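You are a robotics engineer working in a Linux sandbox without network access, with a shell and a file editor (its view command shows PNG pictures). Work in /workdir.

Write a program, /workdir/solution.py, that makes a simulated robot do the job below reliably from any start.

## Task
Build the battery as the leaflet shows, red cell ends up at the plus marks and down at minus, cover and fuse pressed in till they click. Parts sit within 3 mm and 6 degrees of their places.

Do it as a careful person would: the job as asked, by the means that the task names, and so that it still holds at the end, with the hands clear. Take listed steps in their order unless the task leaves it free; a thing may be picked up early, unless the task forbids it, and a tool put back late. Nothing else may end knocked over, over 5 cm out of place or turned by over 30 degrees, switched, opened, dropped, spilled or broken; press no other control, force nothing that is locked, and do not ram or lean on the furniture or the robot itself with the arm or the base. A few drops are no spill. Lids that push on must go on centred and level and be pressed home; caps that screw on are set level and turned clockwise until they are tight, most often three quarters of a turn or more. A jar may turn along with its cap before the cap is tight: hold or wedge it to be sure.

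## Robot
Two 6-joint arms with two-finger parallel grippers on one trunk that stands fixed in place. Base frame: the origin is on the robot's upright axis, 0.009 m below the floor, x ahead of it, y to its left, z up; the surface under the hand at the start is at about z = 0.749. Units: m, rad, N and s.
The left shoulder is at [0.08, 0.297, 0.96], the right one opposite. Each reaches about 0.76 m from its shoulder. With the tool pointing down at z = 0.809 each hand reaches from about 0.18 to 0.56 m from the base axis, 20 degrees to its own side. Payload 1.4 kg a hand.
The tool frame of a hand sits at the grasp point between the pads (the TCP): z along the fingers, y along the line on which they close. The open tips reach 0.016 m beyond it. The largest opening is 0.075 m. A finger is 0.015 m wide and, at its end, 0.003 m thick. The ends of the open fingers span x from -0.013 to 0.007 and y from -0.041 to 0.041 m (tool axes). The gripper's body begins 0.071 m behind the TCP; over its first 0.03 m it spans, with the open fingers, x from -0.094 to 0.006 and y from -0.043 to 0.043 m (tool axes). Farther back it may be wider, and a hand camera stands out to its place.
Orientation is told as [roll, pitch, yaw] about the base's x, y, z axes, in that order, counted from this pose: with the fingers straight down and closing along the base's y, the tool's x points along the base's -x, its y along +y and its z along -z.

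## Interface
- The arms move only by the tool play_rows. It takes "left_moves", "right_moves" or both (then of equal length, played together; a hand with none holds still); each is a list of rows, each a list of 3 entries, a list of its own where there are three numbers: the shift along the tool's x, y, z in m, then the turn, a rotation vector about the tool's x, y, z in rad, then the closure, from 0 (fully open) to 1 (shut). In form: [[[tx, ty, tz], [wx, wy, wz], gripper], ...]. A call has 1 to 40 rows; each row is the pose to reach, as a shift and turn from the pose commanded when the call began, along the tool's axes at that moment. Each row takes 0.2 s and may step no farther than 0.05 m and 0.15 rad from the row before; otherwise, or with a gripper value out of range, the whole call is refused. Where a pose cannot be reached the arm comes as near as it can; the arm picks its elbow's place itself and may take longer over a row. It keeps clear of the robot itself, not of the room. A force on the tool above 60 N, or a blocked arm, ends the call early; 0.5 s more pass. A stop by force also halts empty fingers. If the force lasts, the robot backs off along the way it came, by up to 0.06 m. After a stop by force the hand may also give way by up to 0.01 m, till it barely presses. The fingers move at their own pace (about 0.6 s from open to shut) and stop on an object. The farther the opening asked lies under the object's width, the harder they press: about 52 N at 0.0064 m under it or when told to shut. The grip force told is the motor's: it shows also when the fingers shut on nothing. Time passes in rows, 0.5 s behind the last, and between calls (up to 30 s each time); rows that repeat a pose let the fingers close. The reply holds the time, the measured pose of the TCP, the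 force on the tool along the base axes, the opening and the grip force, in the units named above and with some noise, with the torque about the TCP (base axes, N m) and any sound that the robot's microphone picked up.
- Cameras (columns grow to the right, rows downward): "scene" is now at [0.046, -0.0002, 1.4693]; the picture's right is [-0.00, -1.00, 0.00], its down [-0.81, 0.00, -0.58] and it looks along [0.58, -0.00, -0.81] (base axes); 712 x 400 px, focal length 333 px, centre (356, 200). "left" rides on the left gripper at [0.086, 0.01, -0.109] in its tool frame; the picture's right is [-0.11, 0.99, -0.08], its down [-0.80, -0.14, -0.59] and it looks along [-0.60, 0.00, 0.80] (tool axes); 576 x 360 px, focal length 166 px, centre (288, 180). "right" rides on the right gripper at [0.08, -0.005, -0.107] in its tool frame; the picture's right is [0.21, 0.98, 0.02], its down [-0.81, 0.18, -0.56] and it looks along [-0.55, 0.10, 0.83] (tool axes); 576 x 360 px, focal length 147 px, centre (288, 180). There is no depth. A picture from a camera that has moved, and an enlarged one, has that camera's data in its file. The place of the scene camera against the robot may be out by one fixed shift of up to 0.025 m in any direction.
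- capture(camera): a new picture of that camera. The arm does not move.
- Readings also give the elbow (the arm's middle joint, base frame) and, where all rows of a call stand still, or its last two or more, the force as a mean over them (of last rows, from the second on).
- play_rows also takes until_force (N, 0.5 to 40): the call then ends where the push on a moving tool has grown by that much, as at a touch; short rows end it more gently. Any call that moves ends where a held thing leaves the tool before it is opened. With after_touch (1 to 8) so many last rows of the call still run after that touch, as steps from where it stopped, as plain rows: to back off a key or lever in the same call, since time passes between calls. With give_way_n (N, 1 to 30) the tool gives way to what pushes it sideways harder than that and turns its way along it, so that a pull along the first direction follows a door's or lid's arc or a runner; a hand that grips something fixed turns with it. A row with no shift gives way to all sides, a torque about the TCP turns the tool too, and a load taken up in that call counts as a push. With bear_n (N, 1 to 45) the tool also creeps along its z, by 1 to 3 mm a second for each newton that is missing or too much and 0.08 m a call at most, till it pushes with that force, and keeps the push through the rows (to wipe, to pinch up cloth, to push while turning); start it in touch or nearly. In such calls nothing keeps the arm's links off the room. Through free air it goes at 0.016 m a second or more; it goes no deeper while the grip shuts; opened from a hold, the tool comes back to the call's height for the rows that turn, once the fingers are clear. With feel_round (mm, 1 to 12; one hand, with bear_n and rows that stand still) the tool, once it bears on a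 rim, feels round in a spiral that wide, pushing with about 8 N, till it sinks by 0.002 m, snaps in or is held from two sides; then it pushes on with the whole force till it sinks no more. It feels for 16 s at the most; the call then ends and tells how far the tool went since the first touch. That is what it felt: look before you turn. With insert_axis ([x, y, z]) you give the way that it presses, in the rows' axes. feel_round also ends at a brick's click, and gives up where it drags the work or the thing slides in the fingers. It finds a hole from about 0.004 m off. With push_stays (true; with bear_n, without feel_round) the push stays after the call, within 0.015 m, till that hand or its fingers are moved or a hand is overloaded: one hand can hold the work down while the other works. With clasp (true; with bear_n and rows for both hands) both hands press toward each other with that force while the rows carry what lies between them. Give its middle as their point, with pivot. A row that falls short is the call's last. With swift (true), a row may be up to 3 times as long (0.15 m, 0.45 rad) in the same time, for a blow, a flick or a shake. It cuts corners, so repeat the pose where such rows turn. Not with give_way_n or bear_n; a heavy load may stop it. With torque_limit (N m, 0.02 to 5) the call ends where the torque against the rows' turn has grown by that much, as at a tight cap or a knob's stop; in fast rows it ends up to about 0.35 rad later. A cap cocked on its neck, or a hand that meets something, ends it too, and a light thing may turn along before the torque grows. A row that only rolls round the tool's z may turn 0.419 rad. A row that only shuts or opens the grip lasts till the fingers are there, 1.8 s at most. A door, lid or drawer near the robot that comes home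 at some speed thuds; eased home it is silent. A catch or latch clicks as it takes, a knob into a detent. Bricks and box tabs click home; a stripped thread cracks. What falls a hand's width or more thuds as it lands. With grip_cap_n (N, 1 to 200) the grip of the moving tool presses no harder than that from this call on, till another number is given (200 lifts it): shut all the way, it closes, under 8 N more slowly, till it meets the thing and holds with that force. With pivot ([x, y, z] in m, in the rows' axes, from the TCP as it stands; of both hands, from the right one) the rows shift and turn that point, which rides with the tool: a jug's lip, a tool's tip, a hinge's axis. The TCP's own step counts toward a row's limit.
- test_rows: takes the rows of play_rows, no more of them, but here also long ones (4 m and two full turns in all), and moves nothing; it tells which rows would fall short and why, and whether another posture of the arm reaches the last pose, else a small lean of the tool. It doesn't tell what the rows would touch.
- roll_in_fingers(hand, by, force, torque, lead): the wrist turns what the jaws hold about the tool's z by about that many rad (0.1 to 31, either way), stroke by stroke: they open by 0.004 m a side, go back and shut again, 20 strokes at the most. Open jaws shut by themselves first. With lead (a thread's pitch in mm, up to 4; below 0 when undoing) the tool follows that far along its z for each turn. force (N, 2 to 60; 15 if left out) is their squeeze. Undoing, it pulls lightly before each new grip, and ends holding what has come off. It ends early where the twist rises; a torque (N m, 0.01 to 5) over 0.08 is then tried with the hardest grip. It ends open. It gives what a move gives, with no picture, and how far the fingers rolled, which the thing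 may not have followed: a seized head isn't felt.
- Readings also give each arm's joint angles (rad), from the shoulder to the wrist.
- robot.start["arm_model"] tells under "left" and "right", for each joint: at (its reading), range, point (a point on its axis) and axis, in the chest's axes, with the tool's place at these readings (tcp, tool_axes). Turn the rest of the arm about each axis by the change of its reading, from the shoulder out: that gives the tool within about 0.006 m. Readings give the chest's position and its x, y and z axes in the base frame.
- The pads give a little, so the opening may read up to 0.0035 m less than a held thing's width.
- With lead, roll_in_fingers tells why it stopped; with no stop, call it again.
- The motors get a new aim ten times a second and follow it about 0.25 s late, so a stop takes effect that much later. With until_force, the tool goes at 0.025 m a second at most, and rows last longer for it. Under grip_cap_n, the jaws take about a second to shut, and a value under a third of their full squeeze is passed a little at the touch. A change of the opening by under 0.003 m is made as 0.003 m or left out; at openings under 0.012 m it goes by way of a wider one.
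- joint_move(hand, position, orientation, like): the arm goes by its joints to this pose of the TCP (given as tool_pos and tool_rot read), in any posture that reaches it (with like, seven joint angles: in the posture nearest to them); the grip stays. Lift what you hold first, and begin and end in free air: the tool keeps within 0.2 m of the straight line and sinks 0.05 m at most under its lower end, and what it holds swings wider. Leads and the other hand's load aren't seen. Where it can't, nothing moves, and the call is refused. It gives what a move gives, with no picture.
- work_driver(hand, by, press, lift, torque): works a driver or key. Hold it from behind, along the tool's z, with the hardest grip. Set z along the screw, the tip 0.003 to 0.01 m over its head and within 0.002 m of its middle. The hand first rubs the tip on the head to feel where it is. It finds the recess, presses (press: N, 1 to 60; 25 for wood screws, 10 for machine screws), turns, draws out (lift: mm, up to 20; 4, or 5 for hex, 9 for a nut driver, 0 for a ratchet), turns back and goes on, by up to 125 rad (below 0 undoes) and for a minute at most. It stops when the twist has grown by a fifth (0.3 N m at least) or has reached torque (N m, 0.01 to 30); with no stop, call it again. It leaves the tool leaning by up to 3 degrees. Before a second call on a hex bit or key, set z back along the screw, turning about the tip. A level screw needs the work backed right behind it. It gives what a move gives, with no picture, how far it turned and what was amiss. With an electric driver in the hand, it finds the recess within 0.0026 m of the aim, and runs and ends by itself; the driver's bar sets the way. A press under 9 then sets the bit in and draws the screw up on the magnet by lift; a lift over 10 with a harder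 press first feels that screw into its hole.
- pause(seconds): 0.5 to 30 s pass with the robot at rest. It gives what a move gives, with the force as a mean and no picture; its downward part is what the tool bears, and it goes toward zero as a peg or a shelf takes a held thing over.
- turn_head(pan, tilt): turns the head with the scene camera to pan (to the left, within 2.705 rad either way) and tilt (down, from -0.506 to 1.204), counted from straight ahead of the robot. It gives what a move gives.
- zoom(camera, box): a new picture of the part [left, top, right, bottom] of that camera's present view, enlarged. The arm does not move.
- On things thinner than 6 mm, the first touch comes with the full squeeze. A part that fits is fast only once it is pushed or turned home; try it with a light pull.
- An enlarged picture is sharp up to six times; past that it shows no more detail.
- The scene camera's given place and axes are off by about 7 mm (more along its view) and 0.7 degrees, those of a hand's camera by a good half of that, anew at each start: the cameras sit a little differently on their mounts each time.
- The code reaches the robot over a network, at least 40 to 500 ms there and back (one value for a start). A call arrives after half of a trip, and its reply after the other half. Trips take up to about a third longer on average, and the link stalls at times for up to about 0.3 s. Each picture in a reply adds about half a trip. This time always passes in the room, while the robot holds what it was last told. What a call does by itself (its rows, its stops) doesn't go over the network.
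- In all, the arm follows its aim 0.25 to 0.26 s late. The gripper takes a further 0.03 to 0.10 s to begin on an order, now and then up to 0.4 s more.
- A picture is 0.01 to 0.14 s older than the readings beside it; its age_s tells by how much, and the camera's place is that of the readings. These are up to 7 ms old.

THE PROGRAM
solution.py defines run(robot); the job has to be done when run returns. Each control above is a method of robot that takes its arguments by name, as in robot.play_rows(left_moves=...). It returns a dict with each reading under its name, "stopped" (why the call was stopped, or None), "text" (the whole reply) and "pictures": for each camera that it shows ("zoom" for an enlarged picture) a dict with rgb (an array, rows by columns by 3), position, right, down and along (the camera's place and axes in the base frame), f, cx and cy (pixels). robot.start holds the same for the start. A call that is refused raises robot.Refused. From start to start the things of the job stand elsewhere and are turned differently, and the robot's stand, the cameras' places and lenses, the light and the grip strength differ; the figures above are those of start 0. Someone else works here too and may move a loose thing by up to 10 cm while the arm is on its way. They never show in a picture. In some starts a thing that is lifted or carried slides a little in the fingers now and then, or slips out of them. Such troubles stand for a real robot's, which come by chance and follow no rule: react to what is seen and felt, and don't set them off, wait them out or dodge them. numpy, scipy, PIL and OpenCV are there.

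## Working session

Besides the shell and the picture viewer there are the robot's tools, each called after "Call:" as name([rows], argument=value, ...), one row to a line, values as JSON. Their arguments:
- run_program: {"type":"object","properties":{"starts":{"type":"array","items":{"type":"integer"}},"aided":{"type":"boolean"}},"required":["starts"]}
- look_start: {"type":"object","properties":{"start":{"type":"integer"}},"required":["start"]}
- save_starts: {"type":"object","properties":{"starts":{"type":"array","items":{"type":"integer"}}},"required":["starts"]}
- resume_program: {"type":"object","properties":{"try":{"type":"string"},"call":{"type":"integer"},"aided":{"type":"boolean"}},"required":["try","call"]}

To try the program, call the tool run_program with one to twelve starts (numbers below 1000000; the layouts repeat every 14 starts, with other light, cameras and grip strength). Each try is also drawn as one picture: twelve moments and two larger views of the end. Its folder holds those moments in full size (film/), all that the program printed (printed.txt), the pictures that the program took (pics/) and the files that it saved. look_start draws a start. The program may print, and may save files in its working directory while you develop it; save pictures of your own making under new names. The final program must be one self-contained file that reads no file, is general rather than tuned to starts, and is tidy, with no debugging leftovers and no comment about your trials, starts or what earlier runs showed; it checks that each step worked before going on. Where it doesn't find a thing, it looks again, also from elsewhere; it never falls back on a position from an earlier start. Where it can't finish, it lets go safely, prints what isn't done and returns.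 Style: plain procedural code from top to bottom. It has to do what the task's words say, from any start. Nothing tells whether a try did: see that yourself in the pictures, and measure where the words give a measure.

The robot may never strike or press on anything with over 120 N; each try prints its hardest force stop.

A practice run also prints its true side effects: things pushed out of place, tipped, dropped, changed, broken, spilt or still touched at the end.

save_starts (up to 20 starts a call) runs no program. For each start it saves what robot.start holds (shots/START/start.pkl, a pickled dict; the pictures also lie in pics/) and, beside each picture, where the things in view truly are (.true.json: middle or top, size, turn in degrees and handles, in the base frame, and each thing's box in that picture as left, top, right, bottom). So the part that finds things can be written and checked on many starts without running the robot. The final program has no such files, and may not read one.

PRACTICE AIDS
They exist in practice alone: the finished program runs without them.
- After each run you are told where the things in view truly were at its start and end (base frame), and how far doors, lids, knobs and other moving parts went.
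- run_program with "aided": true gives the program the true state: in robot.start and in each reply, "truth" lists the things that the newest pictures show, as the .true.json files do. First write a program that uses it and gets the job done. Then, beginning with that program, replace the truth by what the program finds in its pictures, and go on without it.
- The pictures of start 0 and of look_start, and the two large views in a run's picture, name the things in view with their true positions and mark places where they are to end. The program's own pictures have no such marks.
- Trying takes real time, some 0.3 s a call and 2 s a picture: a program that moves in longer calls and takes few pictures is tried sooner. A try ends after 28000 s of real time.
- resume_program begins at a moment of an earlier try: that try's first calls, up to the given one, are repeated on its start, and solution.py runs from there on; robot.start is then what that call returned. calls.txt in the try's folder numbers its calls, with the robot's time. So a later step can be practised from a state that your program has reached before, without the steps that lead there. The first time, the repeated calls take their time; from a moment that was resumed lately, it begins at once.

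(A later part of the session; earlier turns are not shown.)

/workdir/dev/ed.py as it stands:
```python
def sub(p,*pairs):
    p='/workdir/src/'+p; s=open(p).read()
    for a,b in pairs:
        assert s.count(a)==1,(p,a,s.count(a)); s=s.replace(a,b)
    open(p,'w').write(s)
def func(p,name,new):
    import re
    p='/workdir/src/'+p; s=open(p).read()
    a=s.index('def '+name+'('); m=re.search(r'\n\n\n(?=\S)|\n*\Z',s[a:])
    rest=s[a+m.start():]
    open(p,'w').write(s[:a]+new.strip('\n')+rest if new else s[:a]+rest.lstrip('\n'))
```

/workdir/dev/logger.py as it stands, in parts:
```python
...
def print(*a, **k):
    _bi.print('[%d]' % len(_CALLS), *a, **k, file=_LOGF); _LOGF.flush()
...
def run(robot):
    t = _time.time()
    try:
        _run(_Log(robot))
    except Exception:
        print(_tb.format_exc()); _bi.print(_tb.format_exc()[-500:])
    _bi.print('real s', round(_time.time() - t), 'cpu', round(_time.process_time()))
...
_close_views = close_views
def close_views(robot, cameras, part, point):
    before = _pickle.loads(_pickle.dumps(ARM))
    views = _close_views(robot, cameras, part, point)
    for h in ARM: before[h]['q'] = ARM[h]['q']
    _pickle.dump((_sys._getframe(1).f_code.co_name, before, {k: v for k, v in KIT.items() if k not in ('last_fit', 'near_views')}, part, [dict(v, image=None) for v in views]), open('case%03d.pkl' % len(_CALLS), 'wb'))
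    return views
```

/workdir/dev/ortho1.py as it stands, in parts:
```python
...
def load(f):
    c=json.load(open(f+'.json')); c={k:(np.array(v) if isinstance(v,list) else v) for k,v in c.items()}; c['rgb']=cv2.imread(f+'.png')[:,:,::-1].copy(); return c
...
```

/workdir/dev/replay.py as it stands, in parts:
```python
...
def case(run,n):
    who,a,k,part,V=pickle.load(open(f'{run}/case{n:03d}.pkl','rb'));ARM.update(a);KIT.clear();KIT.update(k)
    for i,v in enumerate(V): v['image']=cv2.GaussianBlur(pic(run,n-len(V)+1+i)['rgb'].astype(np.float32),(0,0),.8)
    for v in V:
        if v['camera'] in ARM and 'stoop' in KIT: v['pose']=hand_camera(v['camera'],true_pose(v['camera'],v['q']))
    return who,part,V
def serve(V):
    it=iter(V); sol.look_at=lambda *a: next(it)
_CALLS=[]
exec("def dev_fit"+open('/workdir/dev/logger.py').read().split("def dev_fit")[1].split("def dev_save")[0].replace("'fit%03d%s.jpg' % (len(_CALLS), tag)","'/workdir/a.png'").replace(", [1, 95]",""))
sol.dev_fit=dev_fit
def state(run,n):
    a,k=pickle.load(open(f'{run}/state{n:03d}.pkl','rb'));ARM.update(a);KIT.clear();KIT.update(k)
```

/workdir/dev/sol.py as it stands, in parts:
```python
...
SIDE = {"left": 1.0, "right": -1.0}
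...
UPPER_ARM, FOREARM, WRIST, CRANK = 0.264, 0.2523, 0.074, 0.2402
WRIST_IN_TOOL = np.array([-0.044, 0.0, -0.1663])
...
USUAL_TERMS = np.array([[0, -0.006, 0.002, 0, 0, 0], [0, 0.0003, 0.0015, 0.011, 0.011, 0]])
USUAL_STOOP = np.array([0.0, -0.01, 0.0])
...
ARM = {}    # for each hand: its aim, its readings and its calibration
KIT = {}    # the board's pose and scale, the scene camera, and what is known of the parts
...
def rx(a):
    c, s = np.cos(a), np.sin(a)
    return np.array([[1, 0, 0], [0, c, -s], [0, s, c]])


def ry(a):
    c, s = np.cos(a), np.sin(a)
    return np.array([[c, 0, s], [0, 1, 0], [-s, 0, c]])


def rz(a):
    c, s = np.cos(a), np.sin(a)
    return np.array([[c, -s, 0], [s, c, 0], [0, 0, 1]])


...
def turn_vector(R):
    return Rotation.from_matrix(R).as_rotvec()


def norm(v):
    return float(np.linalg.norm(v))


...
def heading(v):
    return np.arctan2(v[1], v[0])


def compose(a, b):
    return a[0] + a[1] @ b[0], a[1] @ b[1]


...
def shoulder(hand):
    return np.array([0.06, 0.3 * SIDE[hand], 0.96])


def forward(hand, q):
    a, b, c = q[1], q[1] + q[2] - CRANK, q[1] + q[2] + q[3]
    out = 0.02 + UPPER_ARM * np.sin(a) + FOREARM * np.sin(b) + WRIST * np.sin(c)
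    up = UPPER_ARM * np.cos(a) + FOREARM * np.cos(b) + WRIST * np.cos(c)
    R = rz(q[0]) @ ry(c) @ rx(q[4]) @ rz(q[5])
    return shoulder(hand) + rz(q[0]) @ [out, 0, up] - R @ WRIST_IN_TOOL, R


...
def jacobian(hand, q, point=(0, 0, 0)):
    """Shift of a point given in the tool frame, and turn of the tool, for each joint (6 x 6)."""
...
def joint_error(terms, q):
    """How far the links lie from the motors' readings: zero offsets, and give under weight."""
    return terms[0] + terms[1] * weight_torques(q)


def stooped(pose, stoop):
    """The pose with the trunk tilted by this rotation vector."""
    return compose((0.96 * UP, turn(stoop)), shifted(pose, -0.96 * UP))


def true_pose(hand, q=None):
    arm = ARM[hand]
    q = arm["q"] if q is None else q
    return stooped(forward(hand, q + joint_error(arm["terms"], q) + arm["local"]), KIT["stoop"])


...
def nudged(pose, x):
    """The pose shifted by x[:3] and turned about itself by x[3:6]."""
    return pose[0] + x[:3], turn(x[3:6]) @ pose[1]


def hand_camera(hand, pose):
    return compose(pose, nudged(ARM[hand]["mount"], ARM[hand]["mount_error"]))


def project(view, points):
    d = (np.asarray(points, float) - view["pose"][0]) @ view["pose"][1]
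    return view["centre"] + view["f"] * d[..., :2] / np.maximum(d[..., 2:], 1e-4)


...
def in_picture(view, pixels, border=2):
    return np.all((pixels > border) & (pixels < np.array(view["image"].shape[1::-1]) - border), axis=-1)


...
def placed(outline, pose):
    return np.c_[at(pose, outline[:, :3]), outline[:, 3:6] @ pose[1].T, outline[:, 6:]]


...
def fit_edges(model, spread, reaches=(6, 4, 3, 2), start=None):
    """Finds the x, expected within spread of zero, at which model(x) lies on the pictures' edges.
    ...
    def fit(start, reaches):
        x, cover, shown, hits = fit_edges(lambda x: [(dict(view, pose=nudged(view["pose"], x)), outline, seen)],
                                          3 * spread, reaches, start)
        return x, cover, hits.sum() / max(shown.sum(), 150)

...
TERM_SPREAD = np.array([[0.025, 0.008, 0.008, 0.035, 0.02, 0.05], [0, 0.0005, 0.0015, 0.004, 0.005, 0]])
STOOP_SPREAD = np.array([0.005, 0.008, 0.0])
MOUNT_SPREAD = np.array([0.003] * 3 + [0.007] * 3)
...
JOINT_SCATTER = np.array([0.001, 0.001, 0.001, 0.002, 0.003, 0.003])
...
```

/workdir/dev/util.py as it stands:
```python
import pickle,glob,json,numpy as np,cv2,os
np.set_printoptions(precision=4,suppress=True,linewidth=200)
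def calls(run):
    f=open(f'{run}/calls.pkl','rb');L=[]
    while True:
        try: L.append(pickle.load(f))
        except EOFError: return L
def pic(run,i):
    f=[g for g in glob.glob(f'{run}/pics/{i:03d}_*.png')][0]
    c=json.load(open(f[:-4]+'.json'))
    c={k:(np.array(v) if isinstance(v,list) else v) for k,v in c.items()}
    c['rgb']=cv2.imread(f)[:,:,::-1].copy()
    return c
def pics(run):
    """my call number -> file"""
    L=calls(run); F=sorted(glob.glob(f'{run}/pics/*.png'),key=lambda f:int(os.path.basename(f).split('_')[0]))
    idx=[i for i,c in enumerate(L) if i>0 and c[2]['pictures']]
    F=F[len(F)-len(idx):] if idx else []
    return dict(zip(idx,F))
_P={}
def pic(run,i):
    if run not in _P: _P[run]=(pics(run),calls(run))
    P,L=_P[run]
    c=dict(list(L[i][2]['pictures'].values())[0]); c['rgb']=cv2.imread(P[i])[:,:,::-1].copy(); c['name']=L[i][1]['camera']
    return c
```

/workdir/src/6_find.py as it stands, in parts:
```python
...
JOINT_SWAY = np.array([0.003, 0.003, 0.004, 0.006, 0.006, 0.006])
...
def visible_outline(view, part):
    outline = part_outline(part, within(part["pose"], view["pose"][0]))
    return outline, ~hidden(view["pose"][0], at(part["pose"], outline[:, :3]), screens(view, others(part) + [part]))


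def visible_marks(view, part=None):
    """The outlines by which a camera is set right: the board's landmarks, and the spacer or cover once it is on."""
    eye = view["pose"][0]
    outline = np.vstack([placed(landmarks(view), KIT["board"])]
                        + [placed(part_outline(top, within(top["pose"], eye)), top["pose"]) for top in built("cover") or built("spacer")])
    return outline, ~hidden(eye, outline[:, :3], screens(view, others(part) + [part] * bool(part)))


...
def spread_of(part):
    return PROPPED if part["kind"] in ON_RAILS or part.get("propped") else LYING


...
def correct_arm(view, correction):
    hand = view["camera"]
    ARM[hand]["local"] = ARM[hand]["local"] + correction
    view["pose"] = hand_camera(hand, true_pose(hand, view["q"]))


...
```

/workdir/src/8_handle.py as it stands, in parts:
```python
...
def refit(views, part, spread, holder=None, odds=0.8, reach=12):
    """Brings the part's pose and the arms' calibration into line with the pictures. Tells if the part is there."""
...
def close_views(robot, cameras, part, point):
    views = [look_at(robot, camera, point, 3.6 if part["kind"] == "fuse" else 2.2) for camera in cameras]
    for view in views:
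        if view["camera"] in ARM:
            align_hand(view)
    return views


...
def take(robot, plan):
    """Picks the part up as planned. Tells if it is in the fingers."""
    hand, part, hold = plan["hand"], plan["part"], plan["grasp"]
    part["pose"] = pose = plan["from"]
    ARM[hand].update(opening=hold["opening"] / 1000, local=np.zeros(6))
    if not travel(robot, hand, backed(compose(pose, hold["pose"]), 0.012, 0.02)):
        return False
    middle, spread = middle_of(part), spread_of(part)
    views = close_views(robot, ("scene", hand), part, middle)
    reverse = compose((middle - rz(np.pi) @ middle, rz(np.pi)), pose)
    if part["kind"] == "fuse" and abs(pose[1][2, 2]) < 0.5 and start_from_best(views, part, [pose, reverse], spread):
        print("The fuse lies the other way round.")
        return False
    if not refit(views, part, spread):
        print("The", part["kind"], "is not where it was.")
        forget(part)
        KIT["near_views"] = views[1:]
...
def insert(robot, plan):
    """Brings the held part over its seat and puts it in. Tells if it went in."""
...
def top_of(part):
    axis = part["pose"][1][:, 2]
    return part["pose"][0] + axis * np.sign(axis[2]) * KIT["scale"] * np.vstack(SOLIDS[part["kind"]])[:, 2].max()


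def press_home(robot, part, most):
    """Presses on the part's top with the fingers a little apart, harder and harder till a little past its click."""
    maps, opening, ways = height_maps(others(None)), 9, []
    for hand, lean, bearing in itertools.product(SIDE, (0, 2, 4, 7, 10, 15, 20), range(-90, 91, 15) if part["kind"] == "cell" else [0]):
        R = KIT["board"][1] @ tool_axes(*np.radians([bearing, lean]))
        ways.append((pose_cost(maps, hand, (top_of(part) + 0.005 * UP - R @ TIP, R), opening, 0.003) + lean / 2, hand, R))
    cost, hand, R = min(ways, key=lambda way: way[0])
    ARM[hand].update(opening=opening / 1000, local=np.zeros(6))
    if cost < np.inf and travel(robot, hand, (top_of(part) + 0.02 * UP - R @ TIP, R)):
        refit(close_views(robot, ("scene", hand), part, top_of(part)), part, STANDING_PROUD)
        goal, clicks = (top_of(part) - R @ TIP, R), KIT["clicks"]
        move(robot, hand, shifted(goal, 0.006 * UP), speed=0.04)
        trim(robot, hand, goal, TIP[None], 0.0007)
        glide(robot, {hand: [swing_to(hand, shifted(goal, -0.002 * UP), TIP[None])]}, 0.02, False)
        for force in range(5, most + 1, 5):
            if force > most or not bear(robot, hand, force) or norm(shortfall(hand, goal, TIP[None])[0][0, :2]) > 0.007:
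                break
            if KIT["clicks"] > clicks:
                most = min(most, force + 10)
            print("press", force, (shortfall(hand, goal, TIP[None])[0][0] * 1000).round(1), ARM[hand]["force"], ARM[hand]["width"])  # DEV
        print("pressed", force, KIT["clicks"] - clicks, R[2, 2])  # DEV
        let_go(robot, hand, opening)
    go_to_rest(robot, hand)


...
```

View /workdir/a.png

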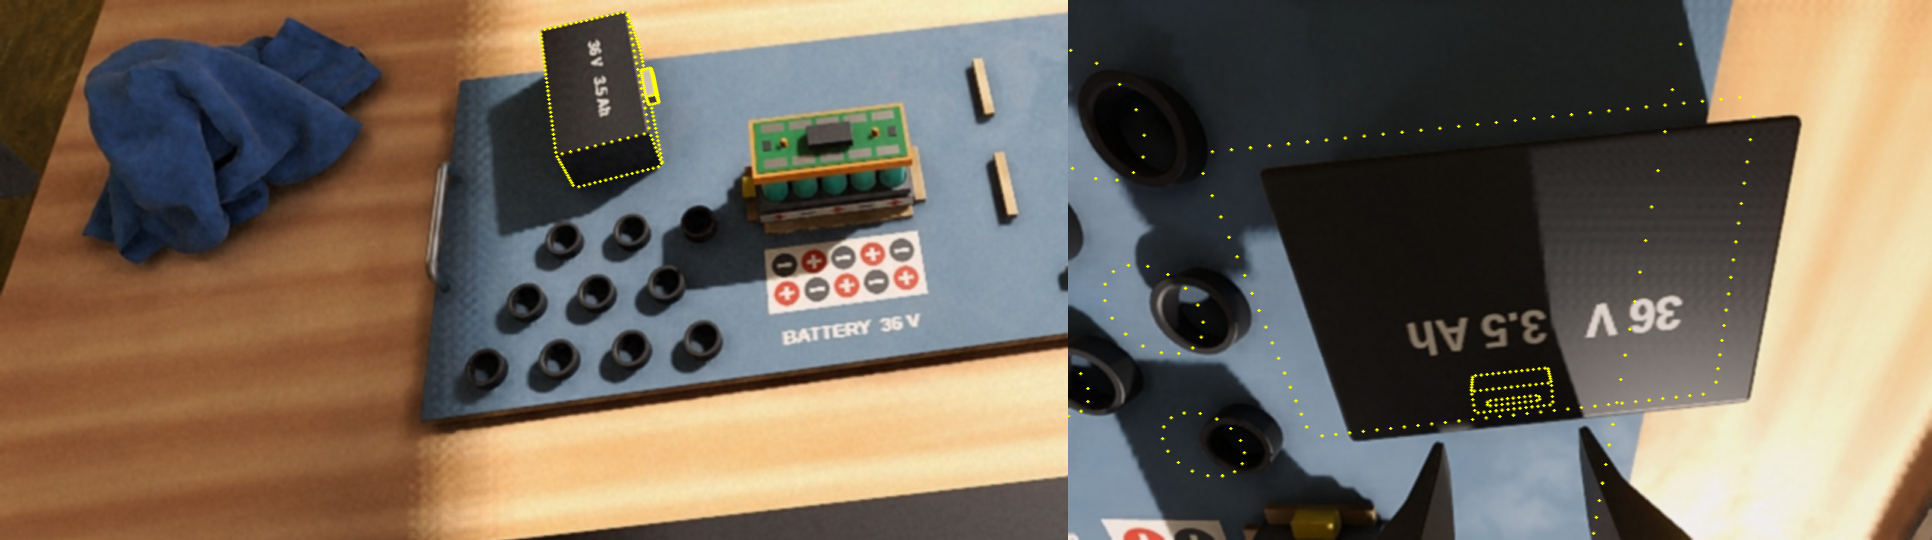

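```bash
cd /workdir && python3 - <<'E'
import sys; sys.path.insert(0,'dev')
from ed import *
func('6_find.py','align_hand','''
def align_hand(view, parts=()):
    """Sets a hand's camera right by what it sees of the board and of these parts, if that is enough."""
    pieces = [visible_marks(view)]
    for part in parts:
        outline, seen = visible_outline(view, part)
        pieces.append((placed(outline, part["pose"]), seen))
    hand, (outline, seen), fits = view["camera"], map(np.concatenate, zip(*pieces)), []
    if (seen & in_picture(view, project(view, outline[:, :3]))).sum() < 50:
        return
    for reach in (0.03, 0.1):
        x, _, shown, hits = fit_edges(lambda x: [(dict(view, pose=hand_camera(hand, true_pose(hand, view["q"] + x))), outline, seen)],
                                      2 * JOINT_SWAY, (np.clip(reach * view["f"], 9, 60), 7, 4, 3, 2))
        fits.append((hits.sum() * (1 - reach), x))
        if hits.sum() > 0.8 * shown.sum():
            break
    correct_arm(view, max(fits, key=lambda fit: fit[0])[1])
''')
sub('8_handle.py',("def close_views(robot, cameras, part, point):","def close_views(robot, cameras, part, point, marks=()):"),("            align_hand(view)\n","            align_hand(view, marks)\n"),
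('close_views(robot, ("scene", hand), part, middle)','close_views(robot, ("scene", hand), part, middle, KIT["loose"])'),
('close_views(robot, ("scene", hand), part, top_of(part))','close_views(robot, ("scene", hand), part, top_of(part), [part])'))
s=open('dev/logger.py').read()
s=s.replace("cameras, part, point):","cameras, part, point, marks=()):").replace("_close_views(robot, cameras, part, point)","_close_views(robot, cameras, part, point, marks)")
open('dev/logger.py','w').write(s)
E
./build.sh; cat > dev/t8.py <<'E'
import sys,io,contextlib; sys.path.insert(0,'dev')
from replay import *
from multiprocessing import Pool
def one(run):
    out=[];S=[]
    for f in sorted(glob.glob(run+'/case*.pkl')):
        n=int(f[-7:-4]); who=pickle.load(open(f,'rb'))[0]
        if who!='take' or (run[-1]=='1' and n>470) or n>601: continue
        who,part,V=case(run,n); serve(V); h=V[1]['camera']; p0=true_pose(h)[0]; o=io.StringIO()
        with contextlib.redirect_stdout(o):
            V=close_views(None,('scene',h),part,None,KIT['loose']); ok=refit(V,part,spread_of(part))
        out.append(f"{n} {h[0]} {ok} {o.getvalue().split('moved')[0][4:]} q{ARM[h]['q'][[0,4,5]].round(1)} d{((true_pose(h)[0]-p0)*1000).round().astype(int)}")
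    return '\n'.join(out)+'\n'+str(np.array([s['q'] for s in ARM['left']['sightings']]).round(1).T)
with Pool(2) as p: print('\n'.join(p.map(one,sys.argv[1:])))
E
python3 dev/t8.py runs/028_start{4,1} | sed 's/  */ /g'
```

```text
51 r True fuse s58/73 s87/91 r59/73 r16/16 q[0.3 0. 0.2] d[-1 -1 -1]
123 l True cell s43/49 s253/261 l55/90 l317/325 q[-0.8 0. 0.1] d[0 0 0]
154 l True cell s31/38 s117/121 l60/90 l271/287 q[-0.9 0. -0.1] d[-1 0 0]
185 l True cell s41/42 s303/343 l60/62 l314/318 q[-0.6 0. 0. ] d[1 1 0]
220 l True cell s32/40 s162/183 l62/62 l136/149 q[-0.5 -0. -0.1] d[3 0 0]
250 l True cell s36/44 s100/138 l45/62 l188/203 q[-0.4 -0. -0.1] d[1 1 1]
286 l True cell s59/79 s33/34 l74/86 l84/84 q[-0.3 0. -0. ] d[ 2 1 -2]
318 l True cell s48/63 s17/32 l62/70 l19/36 q[-0.3 0. 0. ] d[ 3 1 -2]
351 l True cell s57/74 s23/24 l57/81 l13/14 q[-0.1 0. -0.1] d[2 1 0]
381 l True cell s41/47 s161/164 l62/62 l142/152 q[-0.6 0. -0. ] d[1 1 0]
414 l True cell s35/54 s26/26 l75/90 l29/29 q[-0.4 0.1 0.5] d[ 1 0 -1]
431 l True cell s63/74 s28/28 l66/89 l104/106 q[-0.3 0. 0. ] d[1 1 1]
467 r True spacer s93/99 s91/114 r178/182 r33/34 q[ 0.4 0. -1.1] d[-1 0 1]
500 r True contact board s171/180 s81/109 r170/204 r0/0 q[0.2 0.2 1.5] d[ 2 -1 -6]
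531 l True cover s59/82 s34/55 l129/133 l24/26 q[-0.5 0. 1. ] d[-10 1 0]
550 l True cover s36/84 s33/55 l61/103 l0/0 q[-0.5 -0.1 0.9] d[1 7 1]
569 l True cover s46/71 s36/49 l118/131 l34/35 q[-0.5 0. 1. ] d[-11 0 -1]
578 l True cover s47/71 s37/49 l117/131 l34/35 q[-0.4 0. 1. ] d[-11 1 -1]
587 l False cover s36/87 s34/52 l48/105 l0/0 q[-0.5 -0.1 0.9] d[0 6 0]
601 l True cover s152/202 s53/66 l135/143 l0/0 q[-0.2 0. -0.4] d[-10 2 1]
[[-0.4 -0.7 -0.7 -0.4 -0.4 0.7 -0.5 -0.8 -0.8 -0.5 -0.5 0.7]
 [ 0.2 0.3 0.6 0.4 0.2 -0. 0. 0.1 0.4 0.2 -0.1 -0. ]
 [ 1.8 1.8 1.4 1.5 1.4 1.9 2. 1.9 1.6 1.8 1.6 1.8]
 [ 1.1 0.8 0.6 0.7 1.1 1.2 1. 0.7 0.4 0.6 1. 1.1]
 [ 0. 0. 0. 0.5 -0. 0.6 0. 0. 0. 0.5 -0. 0.6]
 [ 0.6 -0.6 -0.9 0.8 -0. 1.3 0.5 -0.6 -0.9 0.8 -0. 1.4]]
107 r True cell s54/70 s196/223 r70/90 r316/339 q[ 0.8 -0. -0. ] d[-1 0 0]
141 r True cell s53/68 s86/89 r51/70 r293/315 q[0.9 0.1 0.3] d[-1 0 -1]
174 r True cell s84/91 s286/300 r84/90 r163/200 q[ 0.8 -0. -0.1] d[-2 -1 -1]
209 l True cell s28/29 s221/268 l55/62 l328/342 q[-0.6 -0. -0.1] d[2 1 0]
243 r True cell s80/90 s68/70 r64/89 r42/54 q[0.9 0. 0.1] d[-2 0 -1]
274 l True cell s41/56 s88/109 l56/70 l272/299 q[-0.5 -0. 0. ] d[1 0 0]
307 l True cell s44/54 s46/62 l59/70 l261/282 q[-0.5 -0. -0. ] d[ 2 0 -1]
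341 r True cell s57/68 s14/14 r69/84 r8/8 q[1.2 0. 0. ] d[-2 -2 -1]
370 r True cell s44/44 s40/40 r53/62 r32/35 q[ 1. -0. -0.1] d[-1 -1 -1]
403 r True cell s80/90 s22/22 r61/90 r14/14 q[1.1 0. 0. ] d[-1 -2 -1]
439 r True spacer s50/50 s197/250 r182/182 r44/58 q[ 0.3 0. -1.4] d[-1 -1 -1]
[[-0.5 -0.7 -0.7 -0.5 -0.5 0.7 -0.6 -0.9 -0.8 -0.6 -0.6 0.7]
 [ 0.3 0.4 0.7 0.5 0.2 -0. 0.1 0.2 0.5 0.3 0. -0.1]
 [ 1.7 1.6 1.1 1.4 1.3 1.8 2. 1.8 1.5 1.7 1.5 1.9]
 [ 1.1 0.9 0.7 0.8 1.1 1.2 1.1 0.8 0.5 0.6 1. 1.2]
 [ 0. 0. -0. 0.4 -0. 0.6 -0. -0.1 -0.1 0.4 -0.1 0.6]
 [ 0.5 -0.6 -0.9 0.7 -0.1 1.3 0.3 -0.8 -1. 0.6 -0.2 1.3]]
```

```bash
cd /workdir && cat > dev/t9.py <<'E'
import sys,io,contextlib; sys.path.insert(0,'dev')
from replay import *
run='runs/028_start4'
for f in sorted(glob.glob(run+'/state*.pkl'))[1:18:3]:
    state(run,int(f[-7:-4])); print(f[-7:-4],KIT['board'][0],round(heading(KIT['board'][1][:,0]),4))
for f in sorted(glob.glob(run+'/case*.pkl')):
    n=int(f[-7:-4]); d=pickle.load(open(f,'rb'))
    if d[0]!='measure_held' or d[4][-1]['camera']!='left' or n>380: continue
    who,part,V=case(run,n); h='left'; p0=true_pose(h)[0]; align_hand(V[-1]); m,sh,hi=KIT['last_fit']
    print(n,ARM[h]['q'].round(2),((true_pose(h)[0]-p0)*1000).round().astype(int),hi.sum(),sh.sum())
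L=calls(run); print(L[529][2]['left_joint angles'],L[529][2]['left_tool_pos'],L[529][2]['chest position'],L[529][2]['chest axes'],L[531][2]['pictures'])
who,part,V=case(run,531); print(V[1]['q'],forward('left',V[1]['q'])[0])
E
python3 dev/t9.py | sed 's/  */ /g'
```

```text
117 [0.4036 0.0101 0.7512] 0.0771
214 [0.4036 0.0102 0.7512] 0.0776
312 [0.4035 0.0102 0.7512] 0.0777
408 [0.4036 0.0102 0.7512] 0.0773
494 [0.4036 0.0102 0.7512] 0.0773
563 [0.4036 0.0101 0.7512] 0.0772
132 [-0.68 0.72 1.13 1.01 0.04 0.1 ] [-2 1 -1] 282 320
136 [-0.68 0.78 1.25 0.83 0.04 0.1 ] [0 0 1] 281 303
163 [-0.75 0.89 0.84 1.13 0.03 0.03] [-7 1 -2] 178 226
167 [-0.74 0.96 0.94 0.97 0.03 0.04] [1 1 2] 153 193
194 [-0.67 0.65 1.24 1.02 0.16 0.89] [-1 3 0] 307 353
198 [-0.68 0.71 1.37 0.84 0.15 0.88] [ 0 -1 1] 292 327
229 [-0.69 0.64 1.27 0.88 0.29 0.84] [-1 3 -1] 300 360
233 [-0.71 0.72 1.36 0.72 0.25 0.83] [ 0 -1 1] 294 353
260 [-0.8 0.96 0.7 1.21 0.15 0.75] [-9 2 -4] 200 250
264 [-0.8 0.99 0.83 1.02 0.14 0.74] [ 2 -1 1] 182 230
295 [-0.68 0.79 1. 1.25 0.03 0.1 ] [-3 1 -1] 299 335
299 [-0.69 0.82 1.16 1.05 0.03 0.09] [1 0 1] 287 322
328 [-0.76 0.71 1.11 1.04 0.03 0.02] [-2 3 0] 225 273
332 [-0.76 0.77 1.23 0.87 0.03 0.02] [ 0 -1 1] 205 246
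360 [-0.82 0.91 0.75 1.19 0.02 -0.04] [-7 3 -3] 141 192
364 [-0.81 0.97 0.84 1.04 0.02 -0.02] [-1 -1 1] 104 144
[0.456, 0.97, 0.0, 1.018, 1.065, 1.564, -0.96] [0.5085, 0.1185, 0.8232] [0.0001, 0.0001, 0.9598] [[1.0, 0.0, 0.0], [0.0, 1.0, 0.0], [0.0, 0.0, 1.0]] {'zoom': {'position': array([0.4948, 0.2076, 0.9259]), 'right': array([0.9862, 0.0756, 0.1471]), 'down': array([-0.0319, -0.7859, 0.6176]), 'along': array([ 0.1623, -0.6138, -0.7726]), 'f': 322.2, 'cx': 311.0, 'cy': 313.4, 'age_s': 0.107}}
[-0.4567 0.9716 1.0162 1.0629 0.0053 0.9589] [0.509 0.1185 0.8227]
```

```bash
cd /workdir && cat > dev/mk_sights.py <<'E'
import sys; sys.path.insert(0,'dev')
from replay import *
from multiprocessing import Pool
def one(run):
    S={h:[] for h in SIDE}; b0=None
    for f in sorted(glob.glob(run+'/case*.pkl')):
        n=int(f[-7:-4]); d=pickle.load(open(f,'rb'))
        if d[2]['board'][0][0]>0.47 or len(d[2]['built'])>10: continue
        who,part,V=case(run,n); KIT.setdefault('stoop',np.zeros(3)); A=pickle.loads(pickle.dumps((ARM,KIT)))
        for v in V:
            h=v['camera']
            if h not in ARM or any(norm(v['q']-s['q'])<0.12 for s in S[h]): continue
            align_hand(v); o,seen=visible_marks(v)
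            x,C,sh,hi=fit_edges(lambda x:[(dict(v,pose=nudged(v['pose'],x)),o,seen)],[.06]*3+[.3]*3,(4,3,2,2))
            if hi.sum()>130 and hi.sum()>0.74*sh.sum(): S[h].append({'q':v['q'],'pose':nudged(v['pose'],x),'cover':C,'board':KIT['board'],'n':n})
    pickle.dump((S,A),open(run+'/sights.pkl','wb')); return run,{h:len(S[h]) for h in S}
with Pool(2) as p: print(p.map(one,sys.argv[1:]))
E
python3 dev/mk_sights.py runs/028_start{4,1} runs/027_start{2,6}
cat > dev/t_cal10.py <<'E'
import sys; sys.path.insert(0,'dev')
from replay import *
from multiprocessing import Pool
def fwd(hand,q,d):
    a,b,c=q[1],q[1]+q[2]-CRANK,q[1]+q[2]+q[3]
    out=0.02+(UPPER_ARM+d[0])*np.sin(a)+(FOREARM+d[1])*np.sin(b)+(WRIST+d[2])*np.sin(c)
    up=(UPPER_ARM+d[0])*np.cos(a)+(FOREARM+d[1])*np.cos(b)+(WRIST+d[2])*np.cos(c)
    R=rz(q[0])@ry(c)@rx(q[4])@rz(q[5])
    return shoulder(hand)+d[3:]+rz(q[0])@[out,0,up]-R@WRIST_IN_TOOL,R
def one(a):
    run,h=a; S,(A,K)=pickle.load(open(run+'/sights.pkl','rb')); ARM.update(A); KIT.update(K); arm=A[h]
    S=arm['sightings']+S[h]; W=[]; txt=f'{run[-9:]} {h[0]} n={len(S)}'
    for s in S:
        s.setdefault('board',K['board'] if s is S[len(arm['sightings'])-1] else K['home'])
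        J=jacobian(h,s['q'],arm['mount'][0])*JOINT_SCATTER
        W.append(np.linalg.inv(np.linalg.cholesky(2*s['cover']+J@J.T)))
    for name,rows in (('base',{}),('links',{0:[.004]*3+[0]*3}),('shift',{0:[0]*3+[.004]*3}),('gain',{1:[.015]*6}),('sin',{2:[.01]*6,3:[.01]*6}),('sin2',{4:[.006]*6,5:[.006]*6})):
        extra=np.zeros((6,6))
        for k,v in rows.items(): extra[k]=v
        spread=np.r_[TERM_SPREAD.ravel(),extra.ravel(),MOUNT_SPREAD,.05,[.02]*7,STOOP_SPREAD]; free=spread>0
        def full(y):
            x=np.zeros(len(spread)); x[free]=y*spread[free]; return x
        def mis(y):
            x=full(y); T=x[:48].reshape(8,6); m=nudged(arm['mount'],x[48:54]); o=[]; z=x[54:]
            for s,w in zip(S,W):
                q=s['q']; q=q+joint_error(USUAL_TERMS+T[:2],q)+T[3]*(q-[0,.5,1.5,1,0,0])+T[4]*np.sin(q)+T[5]*np.cos(q)+T[6]*np.sin(2*q)+T[7]*np.cos(2*q)
                a=compose(stooped(fwd(h,q,T[2]),USUAL_STOOP+z[8:]),m); B=s['board'][0]
                dx,dy,an=z[2:5] if B[0]<.47 else z[5:8]
                b=B+[dx,dy,z[1]]+(1+z[0])*rz(an)@(s['pose'][0]-B),rz(an)@s['pose'][1]
                o.append(w@np.r_[a[0]-b[0],turn_vector(a[1]@b[1].T)])
            o+=[(project({'pose':m,'f':1,'centre':0},e)-s)/0.002 for e,s in arm['tips']]
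            return np.concatenate(o+[y])
        r=least_squares(mis,np.zeros(free.sum()),loss='soft_l1',f_scale=3); x=full(r.x); T=(x*1000).round()[:48].reshape(8,6).astype(int)
        txt+=f"\n   {name} {r.cost:.0f} s={KIT['scale']*1000*(1+x[54]):.4f} "+''.join(str(T[2+k][extra[k]>0]) for k in rows)
        if name=='base': txt+=f"{T[0]} {(x[6:12]*1000).round(1)} mount {(x[48:54]*1000).round()} board {(x[55:59]*1000).round()} stoop {(x[-3:-1]*1000).round()} tips {r.fun[6*len(S):6*len(S)+2*len(arm['tips'])].round(1)}"
    return txt
with Pool(2) as p: print('\n'.join(p.map(one,[(r,h) for r in sys.argv[1:] for h in SIDE])))
E
python3 dev/t_cal10.py runs/028_start{4,1} | sed 's/  */ /g; s/\. / /g'
```

```text
28_start4 l n=35
 base 231 s=1.0386 [ 30 4 -26 132 -24 -40] [ 0 0.4 -0.5 -14.2 11 0 ] mount [-1 -3 -2 1 -5 -4.] board [ 6 4 -7 -0.] stoop [3 9.] tips [ 1.6 0.4 -2 1.3 1.8 0.2 -2.7 0.9]
 links 205 s=1.0168 [-7 -5 2]
 shift 231 s=1.0386 [0 1 0]
 gain 197 s=1.0316 [ 3 -3 -9 8 -26 3]
 sin 184 s=1.0333 [ 4 -1 -27 6 -23 3][ 1 7 4 -7 0 -5]
 sin2 183 s=1.0333 [ 2 2 2 -1 -11 2][ 1 5 11 -6 5 -2]
28_start4 r n=14
 base 34 s=1.0277 [ 38 7 2 -18 -9 89] [ 0 0.4 0.6 -0.6 1.8 0 ] mount [ 3 -2 1 -0 -13 6.] board [-1 4 -1 -9.] stoop [-1 -7.] tips [ 1.4 0.6 -1.1 -0.1 0.5 0.2 -0 -0.2]
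 links 33 s=1.0229 [-1 -2 -1]
 shift 34 s=1.0277 [0 0 0]
 gain 33 s=1.0267 [ 0 1 -1 -3 -6 0]
 sin 32 s=1.0271 [-1 4 1 -1 -5 -1][ 9 3 0 1 -2 2]
 sin2 32 s=1.0268 [-1 1 0 1 -3 -1][ 4 0 0 1 -1 1]
28_start1 l n=22
 base 80 s=0.9511 [ 2 6 -2 22 22 14] [ 0 0.3 1 -5.5 1.8 0 ] mount [-3 -1 5 3 0 1.] board [ 2 -3 -2 -5.] stoop [ 5 -0.] tips [ 1.4 0.2 -1.6 0.8 0.7 -0.4 -1.4 0.9]
 links 71 s=0.9343 [-6 -5 -3]
 shift 80 s=0.9511 [0 0 0]
 gain 75 s=0.9469 [-2 -4 -7 0 -6 1]
 sin 73 s=0.9469 [-2 -3 -3 1 -4 1][-12 1 6 -2 4 -1]
 sin2 71 s=0.9468 [-1 -3 3 -1 -3 1][-6 1 2 -1 0 -2]
28_start1 r n=29
 base 84 s=0.9526 [-3 10 1 16 3 78] [ 0 0.6 0.7 -4.9 4.1 0 ] mount [ -3 -4 1 5 -17 -6.] board [-1 2 1 -2.] stoop [-1 -2.] tips [ 1.2 0.9 -2.1 0.1 0.8 0.6 -1 -0.7]
 links 80 s=0.9458 [-2 -2 1]
 shift 84 s=0.9526 [0 0 0]
 gain 78 s=0.9491 [ 1 -1 -6 1 -9 1]
 sin 74 s=0.9493 [ 1 4 -1 2 -8 1][10 7 6 -1 1 -2]
 sin2 73 s=0.9493 [ 0 3 3 1 -5 1][ 4 3 3 -1 1 -1]multiprocessing.pool.RemoteTraceback: 
"""
Traceback (most recent call last):
  File "/workdir/dev/mk_sights.py", line 9, in one
    who,part,V=case(run,n); KIT.setdefault('stoop',np.zeros(3)); A=pickle.loads(pickle.dumps((ARM,KIT)))
               ~~~~^^^^^^^
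  File "/workdir/dev/replay.py", line 38, in case
    who,a,k,part,V=pickle.load(open(f'{run}/case{n:03d}.pkl','rb'));ARM.update(a);KIT.clear();KIT.update(k)
                               ~~~~^^^^^^^^^^^^^^^^^^^^^^^^^^^^^^^
FileNotFoundError: [Errno 2] No such file or directory: 'runs/027_start6/case003.pkl'
"""

The above exception was the direct cause of the following exception:

Traceback (most recent call last):
  File "/workdir/dev/mk_sights.py", line 17, in <module>
    with Pool(2) as p: print(p.map(one,sys.argv[1:]))
                             ~~~~~^^^^^^^^^^^^^^^^^^
FileNotFoundError: [Errno 2] No such file or directory: 'runs/027_start6/case003.pkl'
```

```bash
cd /workdir && wc -l src/*.py && ls runs | tail -20
```

```text
  176 src/1_geometry.py
  194 src/2_motion.py
  185 src/3_vision.py
  221 src/4_calib.py
  171 src/5_shapes.py
  275 src/6_find.py
  189 src/7_plan.py
  345 src/8_handle.py
  217 src/9_job.py
 1973 total
013_start0
014_start0
015_start0
016_start0
017_start0
018_start0
019_start0
020_start0
021_start0
022_start0
023_start0
024_start0
025_start0
026_start0
027_start1
027_start2
027_start4
027_start6
028_start1
028_start4
```

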